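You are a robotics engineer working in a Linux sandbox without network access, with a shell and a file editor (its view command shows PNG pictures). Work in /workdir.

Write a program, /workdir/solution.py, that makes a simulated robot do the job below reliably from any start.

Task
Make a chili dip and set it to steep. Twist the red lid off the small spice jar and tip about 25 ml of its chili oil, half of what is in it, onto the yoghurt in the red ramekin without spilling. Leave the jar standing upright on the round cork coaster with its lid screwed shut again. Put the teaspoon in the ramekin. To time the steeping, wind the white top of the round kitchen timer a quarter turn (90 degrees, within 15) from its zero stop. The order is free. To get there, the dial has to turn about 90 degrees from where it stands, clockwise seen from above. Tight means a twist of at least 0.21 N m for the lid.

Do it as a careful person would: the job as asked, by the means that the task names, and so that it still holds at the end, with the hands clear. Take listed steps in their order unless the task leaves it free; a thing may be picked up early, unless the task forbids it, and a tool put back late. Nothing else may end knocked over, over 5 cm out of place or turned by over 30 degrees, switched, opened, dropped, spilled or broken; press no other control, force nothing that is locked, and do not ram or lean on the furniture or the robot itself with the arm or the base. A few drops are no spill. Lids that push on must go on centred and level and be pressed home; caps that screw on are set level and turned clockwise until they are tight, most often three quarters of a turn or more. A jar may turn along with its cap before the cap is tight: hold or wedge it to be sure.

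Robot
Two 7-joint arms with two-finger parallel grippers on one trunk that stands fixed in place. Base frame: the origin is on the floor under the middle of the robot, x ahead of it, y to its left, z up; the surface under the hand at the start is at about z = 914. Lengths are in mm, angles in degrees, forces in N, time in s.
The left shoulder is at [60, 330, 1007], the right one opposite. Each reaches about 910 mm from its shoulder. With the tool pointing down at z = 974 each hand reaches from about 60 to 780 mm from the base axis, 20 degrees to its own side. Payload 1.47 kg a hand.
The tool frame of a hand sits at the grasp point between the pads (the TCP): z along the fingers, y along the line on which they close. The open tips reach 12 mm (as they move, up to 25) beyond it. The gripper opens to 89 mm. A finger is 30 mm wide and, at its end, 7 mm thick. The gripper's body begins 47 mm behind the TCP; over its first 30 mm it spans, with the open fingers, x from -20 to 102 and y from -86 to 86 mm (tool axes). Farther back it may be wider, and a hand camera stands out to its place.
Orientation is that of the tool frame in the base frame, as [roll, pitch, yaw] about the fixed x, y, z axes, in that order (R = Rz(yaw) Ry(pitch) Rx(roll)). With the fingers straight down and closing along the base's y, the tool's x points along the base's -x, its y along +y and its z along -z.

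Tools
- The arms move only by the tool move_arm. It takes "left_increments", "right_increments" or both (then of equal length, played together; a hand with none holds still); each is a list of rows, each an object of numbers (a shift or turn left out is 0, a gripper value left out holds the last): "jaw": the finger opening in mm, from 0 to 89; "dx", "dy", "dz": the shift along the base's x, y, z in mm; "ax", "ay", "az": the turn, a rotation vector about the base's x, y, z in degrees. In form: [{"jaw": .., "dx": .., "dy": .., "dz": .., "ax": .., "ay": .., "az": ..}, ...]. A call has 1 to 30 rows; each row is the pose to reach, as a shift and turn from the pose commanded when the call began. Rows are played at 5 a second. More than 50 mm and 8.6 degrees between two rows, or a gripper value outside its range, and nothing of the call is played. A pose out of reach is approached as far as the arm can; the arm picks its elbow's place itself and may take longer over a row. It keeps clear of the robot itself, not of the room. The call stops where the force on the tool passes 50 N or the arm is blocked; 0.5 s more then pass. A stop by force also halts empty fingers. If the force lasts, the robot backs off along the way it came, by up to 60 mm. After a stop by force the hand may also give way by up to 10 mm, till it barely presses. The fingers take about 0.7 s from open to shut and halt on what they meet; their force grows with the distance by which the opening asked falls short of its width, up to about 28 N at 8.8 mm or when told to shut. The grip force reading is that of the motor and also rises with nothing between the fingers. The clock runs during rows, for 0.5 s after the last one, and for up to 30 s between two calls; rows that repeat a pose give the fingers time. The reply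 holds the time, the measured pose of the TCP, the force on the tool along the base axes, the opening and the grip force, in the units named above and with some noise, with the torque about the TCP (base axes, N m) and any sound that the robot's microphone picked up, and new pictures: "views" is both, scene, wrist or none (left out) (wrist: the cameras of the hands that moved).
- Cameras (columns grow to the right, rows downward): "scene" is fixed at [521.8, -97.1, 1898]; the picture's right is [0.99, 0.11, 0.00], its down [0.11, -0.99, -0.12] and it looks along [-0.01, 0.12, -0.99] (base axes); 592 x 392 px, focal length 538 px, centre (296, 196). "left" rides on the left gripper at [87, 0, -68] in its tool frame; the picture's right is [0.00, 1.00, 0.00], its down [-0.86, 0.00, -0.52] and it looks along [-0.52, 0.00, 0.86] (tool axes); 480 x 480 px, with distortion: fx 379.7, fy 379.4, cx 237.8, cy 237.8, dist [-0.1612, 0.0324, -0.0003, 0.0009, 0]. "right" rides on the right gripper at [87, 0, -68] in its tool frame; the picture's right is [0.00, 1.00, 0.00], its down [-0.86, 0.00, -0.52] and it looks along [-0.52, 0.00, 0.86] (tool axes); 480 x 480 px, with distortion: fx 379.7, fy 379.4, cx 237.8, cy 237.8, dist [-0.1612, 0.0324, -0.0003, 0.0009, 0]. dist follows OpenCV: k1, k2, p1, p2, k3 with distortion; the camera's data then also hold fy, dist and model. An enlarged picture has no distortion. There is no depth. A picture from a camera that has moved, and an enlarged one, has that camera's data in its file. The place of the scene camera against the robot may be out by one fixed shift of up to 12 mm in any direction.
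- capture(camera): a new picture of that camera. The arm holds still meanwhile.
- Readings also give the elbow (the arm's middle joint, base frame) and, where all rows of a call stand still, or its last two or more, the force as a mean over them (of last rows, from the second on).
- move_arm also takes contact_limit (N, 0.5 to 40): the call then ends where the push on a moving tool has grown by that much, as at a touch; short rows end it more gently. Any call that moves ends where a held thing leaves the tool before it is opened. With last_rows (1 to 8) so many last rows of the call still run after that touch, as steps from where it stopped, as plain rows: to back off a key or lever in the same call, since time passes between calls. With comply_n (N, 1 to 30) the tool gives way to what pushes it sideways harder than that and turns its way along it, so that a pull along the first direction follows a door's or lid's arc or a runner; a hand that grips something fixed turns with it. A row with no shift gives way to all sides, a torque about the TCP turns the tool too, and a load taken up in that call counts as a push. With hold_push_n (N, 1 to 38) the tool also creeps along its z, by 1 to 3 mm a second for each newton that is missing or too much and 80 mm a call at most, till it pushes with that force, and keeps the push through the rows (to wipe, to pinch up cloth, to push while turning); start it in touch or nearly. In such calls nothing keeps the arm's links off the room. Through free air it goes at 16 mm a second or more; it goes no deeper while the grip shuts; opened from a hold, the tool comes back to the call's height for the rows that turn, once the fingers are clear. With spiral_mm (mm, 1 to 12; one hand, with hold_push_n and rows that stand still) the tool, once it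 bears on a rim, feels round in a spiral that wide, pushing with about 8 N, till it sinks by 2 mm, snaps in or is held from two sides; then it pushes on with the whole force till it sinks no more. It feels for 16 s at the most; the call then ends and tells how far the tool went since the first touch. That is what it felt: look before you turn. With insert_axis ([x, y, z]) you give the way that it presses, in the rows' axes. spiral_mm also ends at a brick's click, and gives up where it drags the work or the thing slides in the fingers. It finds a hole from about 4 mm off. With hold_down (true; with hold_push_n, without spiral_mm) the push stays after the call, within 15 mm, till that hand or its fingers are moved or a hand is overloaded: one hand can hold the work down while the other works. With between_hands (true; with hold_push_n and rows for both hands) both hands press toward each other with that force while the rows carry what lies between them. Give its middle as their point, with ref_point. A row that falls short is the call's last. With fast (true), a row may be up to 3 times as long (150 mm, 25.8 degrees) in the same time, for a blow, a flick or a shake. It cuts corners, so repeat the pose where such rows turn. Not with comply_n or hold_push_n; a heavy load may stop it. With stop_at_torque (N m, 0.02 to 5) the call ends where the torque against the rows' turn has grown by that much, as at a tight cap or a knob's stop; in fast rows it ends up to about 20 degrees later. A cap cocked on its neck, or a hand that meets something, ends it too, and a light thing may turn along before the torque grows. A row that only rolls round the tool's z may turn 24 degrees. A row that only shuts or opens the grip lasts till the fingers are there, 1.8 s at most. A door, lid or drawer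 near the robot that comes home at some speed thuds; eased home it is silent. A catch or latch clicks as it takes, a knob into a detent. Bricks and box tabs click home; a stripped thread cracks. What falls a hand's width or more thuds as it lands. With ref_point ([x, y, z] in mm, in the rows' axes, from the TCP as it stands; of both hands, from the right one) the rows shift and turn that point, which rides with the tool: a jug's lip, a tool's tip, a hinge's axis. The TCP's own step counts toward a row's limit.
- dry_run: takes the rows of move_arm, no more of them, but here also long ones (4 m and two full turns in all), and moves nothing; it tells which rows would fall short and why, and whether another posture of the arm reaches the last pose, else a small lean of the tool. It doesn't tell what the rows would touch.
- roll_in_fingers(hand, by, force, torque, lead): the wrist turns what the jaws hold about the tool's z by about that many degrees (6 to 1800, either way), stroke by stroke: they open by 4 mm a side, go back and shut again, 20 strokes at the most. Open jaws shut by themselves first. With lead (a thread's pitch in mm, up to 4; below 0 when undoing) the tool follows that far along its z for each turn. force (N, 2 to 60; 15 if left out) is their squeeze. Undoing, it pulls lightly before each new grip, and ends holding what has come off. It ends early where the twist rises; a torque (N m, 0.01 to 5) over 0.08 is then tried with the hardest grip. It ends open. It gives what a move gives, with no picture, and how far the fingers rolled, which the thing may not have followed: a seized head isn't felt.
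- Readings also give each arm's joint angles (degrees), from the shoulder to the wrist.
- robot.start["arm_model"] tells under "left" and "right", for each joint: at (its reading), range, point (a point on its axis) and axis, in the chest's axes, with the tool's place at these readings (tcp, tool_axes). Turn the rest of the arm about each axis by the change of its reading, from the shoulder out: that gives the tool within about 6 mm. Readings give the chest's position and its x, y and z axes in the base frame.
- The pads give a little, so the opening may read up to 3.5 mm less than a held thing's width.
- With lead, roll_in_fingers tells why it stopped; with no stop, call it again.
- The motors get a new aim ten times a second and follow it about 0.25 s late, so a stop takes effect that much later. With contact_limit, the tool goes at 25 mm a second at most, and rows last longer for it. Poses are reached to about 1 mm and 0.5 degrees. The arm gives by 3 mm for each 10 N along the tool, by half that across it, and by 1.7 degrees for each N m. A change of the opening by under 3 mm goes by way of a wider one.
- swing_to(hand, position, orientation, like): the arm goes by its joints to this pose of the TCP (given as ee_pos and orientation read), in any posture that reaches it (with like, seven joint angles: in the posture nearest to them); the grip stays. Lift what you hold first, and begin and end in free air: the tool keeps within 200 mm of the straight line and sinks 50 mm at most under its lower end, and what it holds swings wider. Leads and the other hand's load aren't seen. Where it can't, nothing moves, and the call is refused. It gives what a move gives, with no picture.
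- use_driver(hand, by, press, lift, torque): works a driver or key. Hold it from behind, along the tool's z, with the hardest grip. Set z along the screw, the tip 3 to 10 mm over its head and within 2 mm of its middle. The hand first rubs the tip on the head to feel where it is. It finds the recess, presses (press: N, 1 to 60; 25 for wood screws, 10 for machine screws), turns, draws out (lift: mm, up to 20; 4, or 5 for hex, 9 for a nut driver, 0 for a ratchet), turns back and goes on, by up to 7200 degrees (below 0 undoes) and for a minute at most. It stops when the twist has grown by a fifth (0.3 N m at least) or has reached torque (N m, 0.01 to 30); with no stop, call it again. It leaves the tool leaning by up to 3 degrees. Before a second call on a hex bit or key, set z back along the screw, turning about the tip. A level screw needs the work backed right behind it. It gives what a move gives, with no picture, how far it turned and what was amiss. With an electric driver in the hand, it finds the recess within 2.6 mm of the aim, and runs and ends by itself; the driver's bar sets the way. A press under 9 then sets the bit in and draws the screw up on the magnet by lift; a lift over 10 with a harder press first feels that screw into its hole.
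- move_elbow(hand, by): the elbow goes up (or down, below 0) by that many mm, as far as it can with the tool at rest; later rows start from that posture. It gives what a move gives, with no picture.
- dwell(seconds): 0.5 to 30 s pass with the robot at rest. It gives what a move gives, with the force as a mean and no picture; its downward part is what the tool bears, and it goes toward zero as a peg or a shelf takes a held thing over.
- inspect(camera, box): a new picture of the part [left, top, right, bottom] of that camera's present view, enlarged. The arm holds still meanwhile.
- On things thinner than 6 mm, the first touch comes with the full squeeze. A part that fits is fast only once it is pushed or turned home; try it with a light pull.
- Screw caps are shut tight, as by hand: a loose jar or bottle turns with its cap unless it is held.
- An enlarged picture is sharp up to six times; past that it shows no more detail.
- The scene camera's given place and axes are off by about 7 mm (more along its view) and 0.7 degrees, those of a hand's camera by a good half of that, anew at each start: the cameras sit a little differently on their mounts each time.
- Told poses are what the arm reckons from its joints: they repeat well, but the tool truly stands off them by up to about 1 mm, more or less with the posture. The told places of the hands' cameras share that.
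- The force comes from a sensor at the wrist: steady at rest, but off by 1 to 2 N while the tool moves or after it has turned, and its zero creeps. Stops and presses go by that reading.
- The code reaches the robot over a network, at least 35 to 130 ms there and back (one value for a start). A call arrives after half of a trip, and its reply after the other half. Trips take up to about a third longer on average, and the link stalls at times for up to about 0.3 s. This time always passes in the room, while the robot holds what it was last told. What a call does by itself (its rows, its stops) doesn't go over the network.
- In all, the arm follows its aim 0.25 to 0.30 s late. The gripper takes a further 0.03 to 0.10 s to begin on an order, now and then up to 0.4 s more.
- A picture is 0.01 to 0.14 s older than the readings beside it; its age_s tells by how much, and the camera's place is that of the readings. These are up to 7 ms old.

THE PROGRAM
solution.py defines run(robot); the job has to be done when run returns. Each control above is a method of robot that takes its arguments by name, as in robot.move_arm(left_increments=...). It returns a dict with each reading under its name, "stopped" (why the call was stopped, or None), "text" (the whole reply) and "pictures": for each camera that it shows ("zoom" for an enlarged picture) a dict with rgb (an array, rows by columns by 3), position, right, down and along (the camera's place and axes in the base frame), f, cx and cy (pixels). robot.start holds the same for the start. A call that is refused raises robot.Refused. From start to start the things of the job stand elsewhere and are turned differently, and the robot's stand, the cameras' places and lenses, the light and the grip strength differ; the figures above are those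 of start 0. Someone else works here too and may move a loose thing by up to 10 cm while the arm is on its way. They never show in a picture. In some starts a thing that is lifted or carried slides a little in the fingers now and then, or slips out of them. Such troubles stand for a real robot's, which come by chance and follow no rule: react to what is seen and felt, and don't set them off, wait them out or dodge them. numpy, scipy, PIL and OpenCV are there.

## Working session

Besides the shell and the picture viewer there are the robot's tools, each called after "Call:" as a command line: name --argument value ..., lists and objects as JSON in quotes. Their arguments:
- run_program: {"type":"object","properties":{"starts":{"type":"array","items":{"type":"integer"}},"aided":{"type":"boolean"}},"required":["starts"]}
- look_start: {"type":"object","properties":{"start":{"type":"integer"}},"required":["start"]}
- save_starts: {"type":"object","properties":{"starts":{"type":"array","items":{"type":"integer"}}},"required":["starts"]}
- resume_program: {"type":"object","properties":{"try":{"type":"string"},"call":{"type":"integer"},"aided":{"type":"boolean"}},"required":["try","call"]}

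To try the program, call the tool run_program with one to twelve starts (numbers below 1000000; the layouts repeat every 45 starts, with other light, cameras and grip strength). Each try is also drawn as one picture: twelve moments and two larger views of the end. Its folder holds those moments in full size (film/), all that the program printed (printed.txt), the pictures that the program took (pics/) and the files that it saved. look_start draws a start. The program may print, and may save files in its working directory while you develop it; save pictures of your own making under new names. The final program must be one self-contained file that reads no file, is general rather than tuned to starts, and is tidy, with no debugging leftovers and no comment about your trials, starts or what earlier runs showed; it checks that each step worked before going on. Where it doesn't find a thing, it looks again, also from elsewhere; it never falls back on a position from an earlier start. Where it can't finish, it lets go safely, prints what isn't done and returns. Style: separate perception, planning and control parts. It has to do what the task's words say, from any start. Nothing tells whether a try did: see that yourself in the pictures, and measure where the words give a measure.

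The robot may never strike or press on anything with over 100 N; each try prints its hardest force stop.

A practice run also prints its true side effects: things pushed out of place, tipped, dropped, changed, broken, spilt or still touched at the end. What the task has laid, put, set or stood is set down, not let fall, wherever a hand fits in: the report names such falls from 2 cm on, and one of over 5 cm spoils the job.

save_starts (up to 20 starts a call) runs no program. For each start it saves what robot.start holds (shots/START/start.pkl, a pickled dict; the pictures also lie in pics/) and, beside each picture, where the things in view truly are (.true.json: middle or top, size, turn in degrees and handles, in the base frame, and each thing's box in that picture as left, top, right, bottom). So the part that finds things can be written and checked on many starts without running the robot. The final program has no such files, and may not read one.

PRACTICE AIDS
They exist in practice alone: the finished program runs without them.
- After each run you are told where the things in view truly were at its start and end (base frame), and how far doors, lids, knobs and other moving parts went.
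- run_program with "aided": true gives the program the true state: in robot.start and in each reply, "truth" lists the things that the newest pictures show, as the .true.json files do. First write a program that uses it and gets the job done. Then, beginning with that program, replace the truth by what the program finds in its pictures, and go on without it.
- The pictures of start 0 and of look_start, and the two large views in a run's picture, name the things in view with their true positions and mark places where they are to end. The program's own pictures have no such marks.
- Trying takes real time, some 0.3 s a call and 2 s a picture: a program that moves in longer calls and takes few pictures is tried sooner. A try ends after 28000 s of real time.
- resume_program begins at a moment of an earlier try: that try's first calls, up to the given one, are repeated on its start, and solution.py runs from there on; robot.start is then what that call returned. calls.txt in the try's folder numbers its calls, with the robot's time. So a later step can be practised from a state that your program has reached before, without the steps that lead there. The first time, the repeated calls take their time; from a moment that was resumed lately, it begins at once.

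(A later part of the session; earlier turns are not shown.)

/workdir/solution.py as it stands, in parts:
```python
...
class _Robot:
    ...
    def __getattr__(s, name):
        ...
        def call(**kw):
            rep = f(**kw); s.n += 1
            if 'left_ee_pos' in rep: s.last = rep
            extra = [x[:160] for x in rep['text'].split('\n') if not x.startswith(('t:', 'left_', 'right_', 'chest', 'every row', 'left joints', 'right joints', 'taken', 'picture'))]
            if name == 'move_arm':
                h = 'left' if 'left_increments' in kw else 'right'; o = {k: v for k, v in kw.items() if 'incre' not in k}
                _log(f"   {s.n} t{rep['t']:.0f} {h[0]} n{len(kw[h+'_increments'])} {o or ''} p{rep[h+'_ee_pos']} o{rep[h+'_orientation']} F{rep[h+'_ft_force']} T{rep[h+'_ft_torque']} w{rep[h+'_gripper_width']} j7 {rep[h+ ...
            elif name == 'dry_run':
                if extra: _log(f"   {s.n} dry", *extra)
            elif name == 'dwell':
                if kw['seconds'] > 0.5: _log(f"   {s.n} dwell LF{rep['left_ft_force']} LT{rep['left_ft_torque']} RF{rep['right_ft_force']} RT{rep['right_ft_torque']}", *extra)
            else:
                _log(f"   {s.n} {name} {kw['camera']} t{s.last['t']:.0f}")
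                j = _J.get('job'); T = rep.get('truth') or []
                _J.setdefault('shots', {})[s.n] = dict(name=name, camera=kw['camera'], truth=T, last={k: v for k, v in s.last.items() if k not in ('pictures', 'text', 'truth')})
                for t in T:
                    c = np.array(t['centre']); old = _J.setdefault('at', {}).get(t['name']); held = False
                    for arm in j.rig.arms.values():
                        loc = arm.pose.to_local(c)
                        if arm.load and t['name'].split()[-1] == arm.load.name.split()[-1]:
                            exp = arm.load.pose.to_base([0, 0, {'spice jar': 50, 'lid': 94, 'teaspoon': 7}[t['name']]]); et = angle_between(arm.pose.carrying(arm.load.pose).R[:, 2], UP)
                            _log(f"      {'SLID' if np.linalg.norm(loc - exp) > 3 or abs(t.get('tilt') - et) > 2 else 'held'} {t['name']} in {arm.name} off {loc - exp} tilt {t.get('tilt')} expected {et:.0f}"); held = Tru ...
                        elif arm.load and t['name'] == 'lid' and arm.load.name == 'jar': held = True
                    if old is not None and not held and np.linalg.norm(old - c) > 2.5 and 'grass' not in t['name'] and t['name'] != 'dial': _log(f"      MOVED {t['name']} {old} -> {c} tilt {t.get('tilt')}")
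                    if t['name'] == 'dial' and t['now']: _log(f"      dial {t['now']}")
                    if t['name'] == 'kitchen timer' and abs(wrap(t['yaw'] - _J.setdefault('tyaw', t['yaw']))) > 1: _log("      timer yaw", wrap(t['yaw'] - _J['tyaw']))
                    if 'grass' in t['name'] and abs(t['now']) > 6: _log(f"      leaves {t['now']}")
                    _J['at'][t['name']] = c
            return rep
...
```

Call:
run_program --starts '[1,4,8,9,20,25,39,43]' --aided true

```text
start 1: the program ran to its end; ended at 26 s after 16 calls; force stops 0; side effects: none; picture: runs/017_start1/film.png
truly, at the start (base frame, mm): spice jar middle [366.0, -103.0, 964.0], turned -118.0 degrees; ramekin middle [332.0, 4.0, 937.0], turned -137.0 degrees; coaster middle [660.0, 153.0, 917.0], turned 13.0 degrees; teaspoon middle [419.0, -269.0, 921.0], turned -1.0 degrees; dial middle [532.0, 0.0, 962.0], turned to 0.0 degrees (shut 0.0, open 355.0); lid middle [366.0, -103.0, 1008.0], turned -118.0 degrees; kitchen timer middle [532.0, 0.0, 931.0], turned -69.0 degrees; grass leaves middle [596.0, 358.0, 1092.0], turned to 1.4 degrees (shut -85.0, open 70.0); grass leaves middle [644.0, 327.0, 1073.0], turned to 0.3 degrees (shut -85.0, open 70.0); succulent middle [600.0, -320.0, 966.0], turned 20.0 degrees; grass leaves middle [675.0, 370.0, 1157.0], turned to 0.0 degrees (shut -85.0, open 70.0); grass leaves middle [655.0, 400.0, 1160.0], turned to 0.0 degrees (shut -85.0, open 70.0); grass leaves middle [621.0, 431.0, 1154.0], turned to 0.8 degrees (shut -85.0, open 70.0); grass leaves middle [598.0, 439.0, 1108.0], turned to 0.8 degrees (shut -85.0, open 70.0); grass leaves middle [717.0, 327.0, 1084.0], turned to 0.1 degrees (shut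 -85.0, open 70.0); grass leaves middle [730.0, 333.0, 1124.0], turned to 0.2 degrees (shut -85.0, open 70.0)
truly, at the end (base frame, mm): spice jar middle [366.0, -103.0, 964.0], turned -118.0 degrees; ramekin middle [332.0, 4.0, 937.0], turned -137.0 degrees; coaster middle [660.0, 153.0, 917.0], turned 13.0 degrees; teaspoon middle [419.0, -269.0, 921.0], turned -1.0 degrees; dial middle [532.0, 0.0, 962.0], turned to 0.0 degrees (shut 0.0, open 355.0); grass leaves middle [596.0, 358.0, 1092.0], turned to 1.4 degrees (shut -85.0, open 70.0); grass leaves middle [621.0, 431.0, 1154.0], turned to 0.8 degrees (shut -85.0, open 70.0); grass leaves middle [655.0, 400.0, 1160.0], turned to 0.0 degrees (shut -85.0, open 70.0); grass leaves middle [644.0, 327.0, 1073.0], turned to 0.3 degrees (shut -85.0, open 70.0); grass leaves middle [675.0, 370.0, 1157.0], turned to 0.0 degrees (shut -85.0, open 70.0); grass leaves middle [598.0, 439.0, 1108.0], turned to 0.8 degrees (shut -85.0, open 70.0); grass leaves middle [730.0, 333.0, 1124.0], turned to 0.2 degrees (shut -85.0, open 70.0); grass leaves middle [717.0, 327.0, 1084.0], turned to 0.1 degrees (shut -85.0, open 70.0); grass leaves middle [734.0, 339.0, 1118.0], turned to 0.0 degrees (shut -85.0, open 70.0); artificial grass bunch middle [724.0, 406.0, 1141.0], turned 0.0 degrees; lid middle [366.0, -103.0, 1008.0], turned -118.0 degrees
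truly, parts that move: dial turns from 0 (shut) to 355 (open) degrees: 0 at the start, 0 to 0 on the way, 0 at the end; grass leaves turns from -85 (shut) to 70 (open) degrees: 1.4 at the start, 0 to 1.4 on the way, 0 at the end; grass leaves turns from -85 (shut) to 70 (open) degrees: 0.3 at the start, 0 to 0.3 on the way, 0 at the end; grass leaves turns from -85 (shut) to 70 (open) degrees: 0.8 at the start, 0.8 to 0.8 on the way, 0.8 at the end; grass leaves turns from -85 (shut) to 70 (open) degrees: 0.1 at the start, 0.1 to 0.2 on the way, 0.1 at the end; grass leaves turns from -85 (shut) to 70 (open) degrees: 0 at the start, 0 to 0 on the way, 0 at the end; grass leaves turns from -85 (shut) to 70 (open) degrees: 0.1 at the start, 0.1 to 0.1 on the way, 0.1 at the end; grass leaves turns from -85 (shut) to 70 (open) degrees: 0 at the start, 0 to 0 on the way, 0 at the end
KeyError: 'now'
sim time 26.1 calls 16 cpu 0

start 4: the program ran to its end; ended at 284 s after 156 calls; force stops 0; side effects: spice jar is still touched; spice jar/cap is still touched; picture: runs/017_start4/film.png
truly, at the start (base frame, mm): spice jar middle [483.0, 96.0, 964.0], turned -18.0 degrees; ramekin middle [473.0, -285.0, 937.0], turned -157.0 degrees; coaster middle [463.0, -130.0, 917.0], turned 13.0 degrees; teaspoon middle [730.0, -244.0, 921.0], turned -83.0 degrees; dial middle [385.0, 358.0, 962.0], turned to 0.0 degrees (shut 0.0, open 355.0); lid middle [483.0, 96.0, 1008.0], turned -18.0 degrees; grass leaves middle [596.0, 358.0, 1092.0], turned to 1.4 degrees (shut -85.0, open 70.0); succulent middle [600.0, -320.0, 966.0], turned 20.0 degrees; kitchen timer middle [385.0, 358.0, 931.0], turned 108.0 degrees
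truly, at the end (base frame, mm): spice jar middle [503.0, 40.0, 1108.0], turned -3.0 degrees; ramekin middle [473.0, -285.0, 937.0], turned -157.0 degrees; coaster middle [463.0, -130.0, 917.0], turned 13.0 degrees; teaspoon middle [730.0, -244.0, 921.0], turned -83.0 degrees; dial middle [385.0, 358.0, 962.0], turned to 0.0 degrees (shut 0.0, open 355.0); lid middle [503.0, 40.0, 1152.0], turned -99.0 degrees; grass leaves middle [644.0, 327.0, 1073.0], turned to 0.3 degrees (shut -85.0, open 70.0); grass leaves middle [596.0, 358.0, 1092.0], turned to 1.4 degrees (shut -85.0, open 70.0); mobile phone middle [770.0, -56.0, 920.0], turned -11.0 degrees; grass leaves middle [717.0, 327.0, 1084.0], turned to 0.1 degrees (shut -85.0, open 70.0); grass leaves middle [675.0, 370.0, 1157.0], turned to 0.0 degrees (shut -85.0, open 70.0); grass leaves middle [730.0, 333.0, 1124.0], turned to 0.2 degrees (shut -85.0, open 70.0); kitchen timer middle [385.0, 358.0, 931.0], turned 108.0 degrees; grass leaves middle [734.0, 339.0, 1118.0], turned to 0.0 degrees (shut -85.0, open 70.0); grass leaves middle [655.0, 400.0, 1160.0], turned to 0.0 degrees (shut -85.0, open 70.0); succulent middle [600.0, -320.0, 966.0], turned 20.0 degrees
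truly, parts that move: dial turns from 0 (shut) to 355 (open) degrees: 0 at the start, 0 to 0 on the way, 0 at the end; grass leaves turns from -85 (shut) to 70 (open) degrees: 1.4 at the start, 1.4 to 1.4 on the way, 1.4 at the end; grass leaves turns from -85 (shut) to 70 (open) degrees: 1.4 at the start, 0 to 1.4 on the way, 0 at the end; grass leaves turns from -85 (shut) to 70 (open) degrees: 0.3 at the start, 0 to 0.3 on the way, 0 at the end; grass leaves turns from -85 (shut) to 70 (open) degrees: 0.1 at the start, 0.1 to 0.2 on the way, 0.2 at the end; grass leaves turns from -85 (shut) to 70 (open) degrees: 0.8 at the start, 0.8 to 0.8 on the way, 0.8 at the end; grass leaves turns from -85 (shut) to 70 (open) degrees: 0 at the start, 0 to 0.1 on the way, 0 at the end; grass leaves turns from -85 (shut) to 70 (open) degrees: 0.1 at the start, 0.1 to 0.1 on the way, 0.1 at the end
<run_path>.Trouble: the lid did not get tight
sim time 284.0 calls 156 cpu 7

start 8: the program ran to its end; ended at 285 s after 152 calls; force stops 0; side effects: spice jar is still touched; spice jar/cap is still touched; picture: runs/017_start8/film.png
truly, at the start (base frame, mm): spice jar middle [429.0, -155.0, 964.0], turned 149.0 degrees; ramekin middle [567.0, -185.0, 937.0], turned 74.0 degrees; coaster middle [667.0, 107.0, 917.0], turned 76.0 degrees; teaspoon middle [676.0, -97.0, 921.0], turned 106.0 degrees; dial middle [467.0, 44.0, 962.0], turned to 0.0 degrees (shut 0.0, open 355.0); lid middle [429.0, -155.0, 1008.0], turned 149.0 degrees; kitchen timer middle [467.0, 44.0, 931.0], turned -167.0 degrees; succulent middle [650.0, -320.0, 966.0], turned 20.0 degrees; top peninsula stack drawer middle [490.0, -10.0, 771.0], slid to 0.0 (shut 0.0,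 open 380.0)
truly, at the end (base frame, mm): spice jar middle [504.0, 38.0, 1109.0], turned -172.0 degrees; ramekin middle [567.0, -185.0, 937.0], turned 74.0 degrees; coaster middle [667.0, 107.0, 917.0], turned 76.0 degrees; teaspoon middle [676.0, -97.0, 921.0], turned 106.0 degrees; dial middle [467.0, 44.0, 962.0], turned to 0.0 degrees (shut 0.0, open 355.0); lid middle [503.0, 38.0, 1154.0], turned 93.0 degrees; kitchen timer middle [467.0, 44.0, 931.0], turned -167.0 degrees; grass leaves middle [694.0, 327.0, 1073.0], turned to 0.3 degrees (shut -85.0, open 70.0); grass leaves middle [646.0, 358.0, 1092.0], turned to 1.4 degrees (shut -85.0, open 70.0); mobile phone middle [820.0, -56.0, 920.0], turned -11.0 degrees; succulent middle [650.0, -320.0, 966.0], turned 20.0 degrees
truly, parts that move: dial turns from 0 (shut) to 355 (open) degrees: 0 at the start, 0 to 0 on the way, 0 at the end; top peninsula stack drawer slides from 0 (shut) to 380 (open) mm: 0 at the start, 0 to 0 on the way, 0 at the end; grass leaves turns from -85 (shut) to 70 (open) degrees: 1.4 at the start, 0 to 1.4 on the way, 1.4 at the end; grass leaves turns from -85 (shut) to 70 (open) degrees: 0.3 at the start, 0 to 0.3 on the way, 0.3 at the end; grass leaves turns from -85 (shut) to 70 (open) degrees: 0.1 at the start, 0.1 to 0.2 on the way, 0.2 at the end; grass leaves turns from -85 (shut) to 70 (open) degrees: 0.8 at the start, 0.8 to 0.8 on the way, 0.8 at the end; grass leaves turns from -85 (shut) to 70 (open) degrees: 0 at the start, 0 to 0 on the way, 0 at the end; grass leaves turns from -85 (shut) to 70 (open) degrees: 0 at the start, 0 to 0 on the way, 0 at the end
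<run_path>.Trouble: the lid did not get tight
sim time 284.8 calls 152 cpu 8

start 9: the program ran to its end; ended at 281 s after 148 calls; force stops 0; side effects: spice jar/cap is still touched; picture: runs/017_start9/film.png
truly, at the start (base frame, mm): spice jar middle [379.0, 206.0, 964.0], turned -10.0 degrees; ramekin middle [641.0, -57.0, 937.0], turned -37.0 degrees; coaster middle [653.0, 228.0, 917.0], turned 143.0 degrees; teaspoon middle [491.0, -233.0, 921.0], turned 156.0 degrees; dial middle [565.0, 425.0, 962.0], turned to 0.0 degrees (shut 0.0, open 355.0); lid middle [379.0, 206.0, 1008.0], turned -10.0 degrees
truly, at the end (base frame, mm): spice jar middle [653.0, 227.0, 993.0], turned 9.0 degrees; ramekin middle [641.0, -57.0, 937.0], turned -37.0 degrees; coaster middle [653.0, 228.0, 917.0], turned 143.0 degrees; teaspoon middle [491.0, -233.0, 921.0], turned 156.0 degrees; dial middle [565.0, 425.0, 962.0], turned to 0.0 degrees (shut 0.0, open 355.0); lid middle [653.0, 228.0, 1037.0], turned 18.0 degrees; grass leaves middle [694.0, 377.0, 1073.0], turned to 0.3 degrees (shut -85.0, open 70.0); grass leaves middle [646.0, 408.0, 1092.0], turned to 1.4 degrees (shut -85.0, open 70.0); grass leaves middle [767.0, 377.0, 1084.0], turned to 0.1 degrees (shut -85.0, open 70.0); grass leaves middle [780.0, 383.0, 1124.0], turned to 0.2 degrees (shut -85.0, open 70.0); grass leaves middle [784.0, 389.0, 1118.0], turned to 0.0 degrees (shut -85.0, open 70.0); grass leaves middle [725.0, 420.0, 1157.0], turned to 0.0 degrees (shut -85.0, open 70.0); kitchen timer middle [565.0, 425.0, 931.0], turned -95.0 degrees; grass leaves middle [705.0, 450.0, 1160.0], turned to 0.0 degrees (shut -85.0, open 70.0); artificial grass bunch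 middle [774.0, 456.0, 1141.0], turned 0.0 degrees; grass leaves middle [648.0, 489.0, 1108.0], turned to 0.8 degrees (shut -85.0, open 70.0)
truly, parts that move: dial turns from 0 (shut) to 355 (open) degrees: 0 at the start, 0 to 0 on the way, 0 at the end; grass leaves turns from -85 (shut) to 70 (open) degrees: 1.4 at the start, 0 to 1.4 on the way, 0 at the end; grass leaves turns from -85 (shut) to 70 (open) degrees: 0.3 at the start, 0 to 0.3 on the way, 0 at the end; grass leaves turns from -85 (shut) to 70 (open) degrees: 0.8 at the start, 0.8 to 0.8 on the way, 0.8 at the end; grass leaves turns from -85 (shut) to 70 (open) degrees: 0.2 at the start, 0.1 to 0.2 on the way, 0.2 at the end; grass leaves turns from -85 (shut) to 70 (open) degrees: 0 at the start, 0 to 0.1 on the way, 0 at the end; grass leaves turns from -85 (shut) to 70 (open) degrees: 0 at the start, 0 to 0 on the way, 0 at the end; top peninsula stack drawer slides from 0 (shut) to 380 (open) mm: 0 at the start, 0 to 0 on the way, 0 at the end
KeyError: 'now'
sim time 280.9 calls 148 cpu 7

start 20: the program ran to its end; ended at 227 s after 111 calls; force stops 0; side effects: spice jar is still touched; spice jar/cap is still touched; picture: runs/017_start20/film.png
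truly, at the start (base frame, mm): spice jar middle [320.0, 165.0, 964.0], turned -51.0 degrees; ramekin middle [381.0, -36.0, 937.0], turned 146.0 degrees; coaster middle [786.0, 119.0, 917.0], turned 4.0 degrees; teaspoon middle [697.0, -152.0, 921.0], turned 86.0 degrees; dial middle [442.0, 297.0, 962.0], turned to 0.0 degrees (shut 0.0, open 355.0); lid middle [320.0, 165.0, 1008.0], turned -51.0 degrees; kitchen timer middle [442.0, 297.0, 931.0], turned -30.0 degrees; grass leaves middle [646.0, 358.0, 1092.0], turned to 1.4 degrees (shut -85.0, open 70.0); grass leaves middle [671.0, 431.0, 1154.0], turned to 0.8 degrees (shut -85.0, open 70.0); grass leaves middle [648.0, 439.0, 1108.0], turned to 0.8 degrees (shut -85.0, open 70.0); grass leaves middle [694.0, 327.0, 1073.0], turned to 0.3 degrees (shut -85.0, open 70.0); grass leaves middle [705.0, 400.0, 1160.0], turned to 0.0 degrees (shut -85.0, open 70.0); grass leaves middle [725.0, 370.0, 1157.0], turned to 0.0 degrees (shut -85.0, open 70.0)
truly, at the end (base frame, mm): spice jar middle [504.0, 39.0, 1109.0], turned -23.0 degrees; ramekin middle [381.0, -36.0, 937.0], turned 146.0 degrees; coaster middle [786.0, 119.0, 917.0], turned 4.0 degrees; teaspoon middle [697.0, -152.0, 921.0], turned 86.0 degrees; dial middle [442.0, 297.0, 962.0], turned to 0.0 degrees (shut 0.0, open 355.0); lid middle [503.0, 39.0, 1156.0], turned -109.0 degrees; kitchen timer middle [442.0, 297.0, 931.0], turned -30.0 degrees; top peninsula stack drawer middle [490.0, -10.0, 771.0], slid to 0.0 (shut 0.0, open 380.0); grass leaves middle [694.0, 327.0, 1073.0], turned to 0.3 degrees (shut -85.0, open 70.0); grass leaves middle [646.0, 358.0, 1092.0], turned to 1.4 degrees (shut -85.0, open 70.0); mobile phone middle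 [820.0, -56.0, 920.0], turned -11.0 degrees; grass leaves middle [767.0, 327.0, 1084.0], turned to 0.1 degrees (shut -85.0, open 70.0); grass leaves middle [725.0, 370.0, 1157.0], turned to 0.0 degrees (shut -85.0, open 70.0); grass leaves middle [780.0, 333.0, 1124.0], turned to 0.2 degrees (shut -85.0, open 70.0); grass leaves middle [705.0, 400.0, 1160.0], turned to 0.0 degrees (shut -85.0, open 70.0); grass leaves middle [784.0, 339.0, 1118.0], turned to 0.0 degrees (shut -85.0, open 70.0)
truly, parts that move: dial turns from 0 (shut) to 355 (open) degrees: 0 at the start, 0 to 0 on the way, 0 at the end; grass leaves turns from -85 (shut) to 70 (open) degrees: 1.4 at the start, 0 to 1.4 on the way, 0 at the end; grass leaves turns from -85 (shut) to 70 (open) degrees: 0.8 at the start, 0.8 to 0.8 on the way, 0.8 at the end; grass leaves turns from -85 (shut) to 70 (open) degrees: 0.3 at the start, 0 to 0.3 on the way, 0 at the end; grass leaves turns from -85 (shut) to 70 (open) degrees: 0.2 at the start, 0.1 to 0.2 on the way, 0.2 at the end; grass leaves turns from -85 (shut) to 70 (open) degrees: 0 at the start, 0 to 0 on the way, 0 at the end; grass leaves turns from -85 (shut) to 70 (open) degrees: 0 at the start, 0 to 0 on the way, 0 at the end; top peninsula stack drawer slides from 0 (shut) to 380 (open) mm: 0 at the start, 0 to 0 on the way, 0 at the end
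<run_path>.Trouble: the lid did not meet the jar
sim time 226.4 calls 111 cpu 8

start 25: the program ran to its end; ended at 109 s after 56 calls; force stops 0; side effects: spice jar/cap is still touched; picture: runs/017_start25/film.png
truly, at the start (base frame, mm): spice jar middle [495.0, -187.0, 964.0], turned 20.0 degrees; ramekin middle [334.0, -160.0, 937.0], turned -174.0 degrees; coaster middle [569.0, 24.0, 917.0], turned 20.0 degrees; teaspoon middle [596.0, -127.0, 921.0], turned 81.0 degrees; dial middle [623.0, 173.0, 962.0], turned to 0.0 degrees (shut 0.0, open 355.0); lid middle [495.0, -187.0, 1008.0], turned 20.0 degrees; grass leaves middle [596.0, 308.0, 1092.0], turned to 1.4 degrees (shut -85.0, open 70.0); grass leaves middle [644.0, 277.0, 1073.0], turned to 0.3 degrees (shut -85.0, open 70.0)
truly, at the end (base frame, mm): spice jar middle [503.0, 39.0, 1110.0], turned 27.0 degrees; ramekin middle [334.0, -160.0, 937.0], turned -174.0 degrees; coaster middle [569.0, 24.0, 917.0], turned 20.0 degrees; teaspoon middle [596.0, -127.0, 921.0], turned 81.0 degrees; lid middle [503.0, 39.0, 1154.0], turned 27.0 degrees; grass leaves middle [644.0, 277.0, 1073.0], turned to 0.3 degrees (shut -85.0, open 70.0); grass leaves middle [596.0, 308.0, 1092.0], turned to 1.4 degrees (shut -85.0, open 70.0); grass leaves middle [717.0, 277.0, 1084.0], turned to 0.1 degrees (shut -85.0, open 70.0); grass leaves middle [730.0, 283.0, 1124.0], turned to 0.2 degrees (shut -85.0, open 70.0); grass leaves middle [734.0, 289.0, 1118.0], turned to 0.0 degrees (shut -85.0, open 70.0); top peninsula stack drawer middle [440.0, -60.0, 771.0], slid to 0.0 (shut 0.0, open 380.0); mobile phone middle [770.0, -106.0, 920.0], turned -11.0 degrees; artificial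 grass bunch middle [724.0, 356.0, 1141.0], turned 0.0 degrees; grass leaves middle [809.0, 317.0, 1087.0], turned to 0.1 degrees (shut -85.0, open 70.0)
truly, parts that move: dial turns from 0 (shut) to 355 (open) degrees: 0 at the start, 0 to 0 on the way, 0 at the end; grass leaves turns from -85 (shut) to 70 (open) degrees: 1.4 at the start, 0 to 1.4 on the way, 1.4 at the end; grass leaves turns from -85 (shut) to 70 (open) degrees: 0.3 at the start, 0 to 0.3 on the way, 0.3 at the end; grass leaves turns from -85 (shut) to 70 (open) degrees: 0.1 at the start, 0.1 to 0.2 on the way, 0.2 at the end; grass leaves turns from -85 (shut) to 70 (open) degrees: 0 at the start, 0 to 0.1 on the way, 0 at the end; grass leaves turns from -85 (shut) to 70 (open) degrees: 0.1 at the start, 0.1 to 0.1 on the way, 0.1 at the end; grass leaves turns from -85 (shut) to 70 (open) degrees: 0.8 at the start, 0.8 to 0.8 on the way, 0.8 at the end; grass leaves turns from -85 (shut) to 70 (open) degrees: 0 at the start, 0 to 0 on the way, 0 at the end
KeyError: 'now'
sim time 108.8 calls 56 cpu 7

start 39: the program ran to its end; ended at 12 s after 7 calls; force stops 0; side effects: none; picture: runs/017_start39/film.png
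truly, at the start (base frame, mm): spice jar middle [508.0, 97.0, 964.0], turned 143.0 degrees; ramekin middle [445.0, -122.0, 937.0], turned -127.0 degrees; coaster middle [654.0, 36.0, 917.0], turned -141.0 degrees; teaspoon middle [752.0, -305.0, 921.0], turned 95.0 degrees; dial middle [692.0, 208.0, 962.0], turned to 0.0 degrees (shut 0.0, open 355.0); lid middle [508.0, 97.0, 1008.0], turned 143.0 degrees; grass leaves middle [646.0, 358.0, 1092.0], turned to 1.4 degrees (shut -85.0, open 70.0); grass leaves middle [694.0, 327.0, 1073.0], turned to 0.3 degrees (shut -85.0, open 70.0); grass leaves middle [725.0, 370.0, 1157.0], turned to 0.0 degrees (shut -85.0, open 70.0); kitchen timer middle [692.0, 208.0, 931.0], turned -33.0 degrees
truly, at the end (base frame, mm): spice jar middle [508.0, 97.0, 964.0], turned 143.0 degrees; ramekin middle [445.0, -122.0, 937.0], turned -127.0 degrees; coaster middle [654.0, 36.0, 917.0], turned -141.0 degrees; teaspoon middle [752.0, -305.0, 921.0], turned 95.0 degrees; dial middle [692.0, 208.0, 962.0], turned to 0.0 degrees (shut 0.0, open 355.0); lid middle [508.0, 97.0, 1008.0], turned 143.0 degrees; grass leaves middle [646.0, 358.0, 1092.0], turned to 1.4 degrees (shut -85.0, open 70.0); grass leaves middle [694.0, 327.0, 1073.0], turned to 0.3 degrees (shut -85.0, open 70.0); grass leaves middle [725.0, 370.0, 1157.0], turned to 0.0 degrees (shut -85.0, open 70.0); grass leaves middle [648.0, 439.0, 1108.0], turned to 0.8 degrees (shut -85.0, open 70.0); grass leaves middle [780.0, 333.0, 1124.0], turned to 0.2 degrees (shut -85.0, open 70.0); grass leaves middle [767.0, 327.0, 1084.0], turned to 0.1 degrees (shut -85.0, open 70.0); grass leaves middle [784.0, 339.0, 1118.0], turned to 0.0 degrees (shut -85.0, open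 70.0); kitchen timer middle [692.0, 208.0, 931.0], turned -33.0 degrees; artificial grass bunch middle [774.0, 406.0, 1141.0], turned 0.0 degrees; grass leaves middle [820.0, 362.0, 1082.0], turned to 0.1 degrees (shut -85.0, open 70.0)
truly, parts that move: dial turns from 0 (shut) to 355 (open) degrees: 0 at the start, 0 to 0 on the way, 0 at the end; grass leaves turns from -85 (shut) to 70 (open) degrees: 1.4 at the start, 1.4 to 1.4 on the way, 1.4 at the end; grass leaves turns from -85 (shut) to 70 (open) degrees: 0.3 at the start, 0 to 0.3 on the way, 0 at the end; grass leaves turns from -85 (shut) to 70 (open) degrees: 0.2 at the start, 0.1 to 0.2 on the way, 0.1 at the end; grass leaves turns from -85 (shut) to 70 (open) degrees: 0 at the start, 0 to 0.1 on the way, 0.1 at the end; grass leaves turns from -85 (shut) to 70 (open) degrees: 0 at the start, 0 to 0 on the way, 0 at the end; grass leaves turns from -85 (shut) to 70 (open) degrees: 0.8 at the start, 0.8 to 0.8 on the way, 0.8 at the end
KeyError: 'now'
sim time 11.9 calls 7 cpu 0

start 43: the program ran to its end; ended at 183 s after 92 calls; force stops 0; side effects: spice jar is still touched; spice jar/cap is still touched; picture: runs/017_start43/film.png
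truly, at the start (base frame, mm): spice jar middle [272.0, 175.0, 935.0], turned 94.0 degrees; ramekin middle [412.0, -25.0, 937.0], turned -164.0 degrees; coaster middle [693.0, 150.0, 917.0], turned -14.0 degrees; teaspoon middle [455.0, -191.0, 921.0], turned 54.0 degrees; dial middle [420.0, 318.0, 962.0], turned to 0.0 degrees (shut 0.0, open 355.0); lid middle [316.0, 178.0, 935.0], turned 94.0 degrees; kitchen timer middle [420.0, 318.0, 931.0], turned 61.0 degrees; grass leaves middle [596.0, 408.0, 1092.0], turned to 1.4 degrees (shut -85.0, open 70.0); grass leaves middle [621.0, 481.0, 1154.0], turned to 0.8 degrees (shut -85.0, open 70.0); grass leaves middle [598.0, 489.0, 1108.0], turned to 0.8 degrees (shut -85.0, open 70.0); succulent middle [600.0, -270.0, 966.0], turned 20.0 degrees; top peninsula stack drawer middle [440.0, 40.0, 771.0], slid to 0.0 (shut 0.0, open 380.0); grass leaves middle [655.0, 450.0, 1160.0], turned to 0.0 degrees (shut -85.0, open 70.0); grass leaves middle [644.0, 377.0, 1073.0], turned to 0.3 degrees (shut -85.0, open 70.0); grass leaves middle [675.0, 420.0, 1157.0], turned to 0.0 degrees (shut -85.0, open 70.0)
truly, at the end (base frame, mm): spice jar middle [403.0, -25.0, 1053.0], turned 82.0 degrees; ramekin middle [412.0, -25.0, 937.0], turned -164.0 degrees; coaster middle [693.0, 150.0, 917.0], turned -14.0 degrees; teaspoon middle [455.0, -191.0, 921.0], turned 54.0 degrees; dial middle [420.0, 318.0, 962.0], turned to 0.0 degrees (shut 0.0, open 355.0); lid middle [370.0, 330.0, 1077.0], turned -35.0 degrees; kitchen timer middle [420.0, 318.0, 931.0], turned 61.0 degrees; grass leaves middle [596.0, 408.0, 1092.0], turned to 1.4 degrees (shut -85.0, open 70.0); grass leaves middle [598.0, 489.0, 1108.0], turned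 to 0.8 degrees (shut -85.0, open 70.0); grass leaves middle [644.0, 377.0, 1073.0], turned to 0.3 degrees (shut -85.0, open 70.0); grass leaves middle [621.0, 481.0, 1154.0], turned to 0.8 degrees (shut -85.0, open 70.0); grass leaves middle [655.0, 450.0, 1160.0], turned to 0.0 degrees (shut -85.0, open 70.0); grass leaves middle [675.0, 420.0, 1157.0], turned to 0.0 degrees (shut -85.0, open 70.0); succulent middle [600.0, -270.0, 966.0], turned 20.0 degrees; grass leaves middle [717.0, 377.0, 1084.0], turned to 0.1 degrees (shut -85.0, open 70.0); grass leaves middle [674.0, 514.0, 1125.0], turned to 0.0 degrees (shut -85.0, open 70.0)
truly, parts that move: dial turns from 0 (shut) to 355 (open) degrees: 0 at the start, 0 to 0 on the way, 0 at the end; grass leaves turns from -85 (shut) to 70 (open) degrees: 1.4 at the start, 0 to 1.4 on the way, 0 at the end; grass leaves turns from -85 (shut) to 70 (open) degrees: 0.8 at the start, 0.8 to 0.8 on the way, 0.8 at the end; top peninsula stack drawer slides from 0 (shut) to 380 (open) mm: 0 at the start, 0 to 0 on the way, 0 at the end; grass leaves turns from -85 (shut) to 70 (open) degrees: 0.3 at the start, 0 to 0.3 on the way, 0 at the end; grass leaves turns from -85 (shut) to 70 (open) degrees: 0.2 at the start, 0.1 to 0.2 on the way, 0.1 at the end; grass leaves turns from -85 (shut) to 70 (open) degrees: 0 at the start, 0 to 0 on the way, 0 at the end; grass leaves turns from -85 (shut) to 70 (open) degrees: 0 at the start, 0 to 0 on the way, 0 at the end
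TypeError: unsupported operand type(s) for -: 'NoneType' and 'NoneType'
sim time 183.2 calls 92 cpu 7
```

```bash
cd /workdir; sed -i "s/if 'grass' in t\['name'\] and abs(t\['now'\]) > 6/if 'grass' in t['name'] and abs(t.get('now', 0)) > 6/" dev/log.py; python3 dev/sm.py 017 | cut -c1-150; for s in 4 20; do n=$(grep -n '> screw_lid_on' runs/017_start$s/log.txt | head -1 | cut -d: -f1); cut -c1-170 runs/017_start$s/log.txt | sed -n "$n,\$p" | grep -v -e dwell -e twist | head -$((s==4?15:7)); done
```

```text
== 017_start1
   run ! run KeyError('now')
   run if 'grass' in t['name'] and abs(t['now']) > 6: _log(f"      leaves {t['now']}")
== 017_start4
   unscrew_lid SLID lid in left off [-0.  -0.9 -3.4] tilt 0 expected 0
   screw_lid_on ! screw_lid_on Trouble('the lid did not get tight')
== 017_start8
   unscrew_lid SLID lid in left off [-0.9  0.  -3.6] tilt 0 expected 0
   screw_lid_on ! screw_lid_on Trouble('the lid did not get tight')
== 017_start9
   watch_level SLID lid in left off [-0.8 -0.3 -3.8] tilt 0 expected 0
   levels 17.30 81.00 21.30 84.33 23.10 twist 0.39
   stand_jar_on ! approach KeyError('now')
   stand_jar_on if 'grass' in t['name'] and abs(t['now']) > 6: _log(f"      leaves {t['now']}")
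== 017_start20
   unscrew_lid SLID lid in left off [ 0.4 -0.2 -3.7] tilt 1 expected 0
   screw_lid_on SLID lid in left off [-0.2 -0.  -8.5] tilt 1 expected 1
   screw_lid_on ! screw_lid_on Trouble('the lid did not meet the jar')
== 017_start25
   fetch_standi ! fetch_standing_jar KeyError('now')
   fetch_standi if 'grass' in t['name'] and abs(t['now']) > 6: _log(f"      leaves {t['now']}")
== 017_start39
   run ! run KeyError('now')
   run if 'grass' in t['name'] and abs(t['now']) > 6: _log(f"      leaves {t['now']}")
== 017_start43
   fetch_lying_ SLID spice jar in right off [ 7.7 -0.  -0.9] tilt 0 expected 0
   unscrew_lid SLID lid in left off [1.  0.  4.8] tilt 1 expected 0
   unscrew_lid SLID spice jar in right off [ 7.7  1.  -0.4] tilt 0 expected 0
   unscrew_lid SLID lid in left off [1.  0.  4.8] tilt 1 expected 0
   watch_level SLID spice jar in right off [7.4 0.5 0.2] tilt 55 expected 55
   watch_level SLID lid in left off [0.1 0.2 4.8] tilt 0 expected 0
   watch_level SLID spice jar in right off [7.4 0.5 0.2] tilt 55 expected 55
   watch_level SLID lid in left off [0.1 0.2 4.8] tilt 0 expected 0
   watch_level SLID spice jar in right off [7.4 0.5 0.2] tilt 55 expected 55
   watch_level SLID lid in left off [0.1 0.2 4.8] tilt 0 expected 0
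   tip_jar SLID spice jar in right off [7.3 0.5 0.3] tilt 55 expected 55
   tip_jar SLID lid in left off [0.1 0.2 4.8] tilt 0 expected 0
   tip_jar SLID spice jar in right off [7.3 0.5 0.3] tilt 55 expected 55
   tip_jar SLID lid in left off [0.1 0.2 4.8] tilt 0 expected 0
   tip_jar ! pour_oil TypeError("unsupported operand type(s) for -: 'NoneType' and 'NoneType'")
> screw_lid_on()
   108 t218 l n16  p[503.1, 39.9, 1196.5] o[179.6, 0.2, 96.9] F[0.0, 0.2, 0.0] T[-0.02, 0.0, 0.0] w38.7 j7 127.3
   110 capture left t219
      held spice jar in right off [-0.1 -0.1 -0.5] tilt 0 expected 0
      SLID lid in left off [ 0.2 -1.  -3.5] tilt 1 expected 0
   111 t222 l n22 {'contact_limit': 4.0} p[502.9, 39.8, 1181.9] o[179.6, 0.2, 96.9] F[0.2, -0.3, 1.0] T[0.03, 0.01, 0.0] w38.7 j7 127.5 stopped in row 14 (left hand): the
   112 t226 l n16 {'hold_push_n': 5.0, 'stop_at_torque': 0.3} p[502.4, 40.8, 1167.7] o[-179.7, -0.4, -93.1] F[-1.6, 1.7, 5.7] T[0.04, 0.41, 0.05] w38.7 j7 -58.9
> grip_lid_squarely((172.00))
   113 t228 l n2  p[502.8, 39.6, 1165.1] o[-179.2, -0.1, -92.9] F[-0.5, 0.6, -0.1] T[-0.09, -0.08, 0.0] w55.6 j7 -58.4
   114 t231 l n15  p[502.9, 40.3, 1165.9] o[-179.7, 0.0, -7.8] F[-0.3, -0.2, 0.1] T[0.03, -0.06, -0.01] w55.6 j7 25.4
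   116 t233 l n1  p[502.9, 40.3, 1169.2] o[-179.7, 0.1, -7.9] F[0.1, -0.1, 0.1] T[0.0, 0.01, 0.01] w55.6 j7 25.3
> shut_on(left, 39.00, lid)
   119 t237 l n3  p[503.2, 40.5, 1169.3] o[-180.0, 0.1, -7.9] F[0.3, 2.0, -0.1] T[0.04, -0.06, -0.01] w38.7 j7 25.2
   121 t239 l n1  p[503.1, 40.7, 1169.3] o[-180.0, 0.2, -7.9] F[0.1, 1.5, -0.1] T[0.08, -0.06, 0.01] w38.7 j7 25.1
   123 t241 l n1  p[503.1, 40.6, 1169.1] o[-180.0, 0.2, -7.9] F[0.0, 0.9, -0.1] T[0.04, -0.02, 0.01] w38.7 j7 25.1
> screw_lid_on()
   108 t220 l n16  p[503.0, 39.1, 1196.7] o[179.6, 0.4, 96.8] F[0.0, 0.5, -0.1] T[-0.06, 0.0, 0.0] w38.3 j7 123.5
   110 capture left t221
      held spice jar in right off [-0.2 -0.6  0.3] tilt 1 expected 0
      SLID lid in left off [-0.2 -0.  -8.5] tilt 1 expected 1
   111 t226 l n22 {'contact_limit': 4.0} p[503.3, 39.3, 1166.1] o[-180.0, 0.2, 96.8] F[-0.3, -0.5, 3.6] T[0.16, 0.01, 0.01] w38.3 j7 124.1
! screw_lid_on Trouble('the lid did not meet the jar')
```

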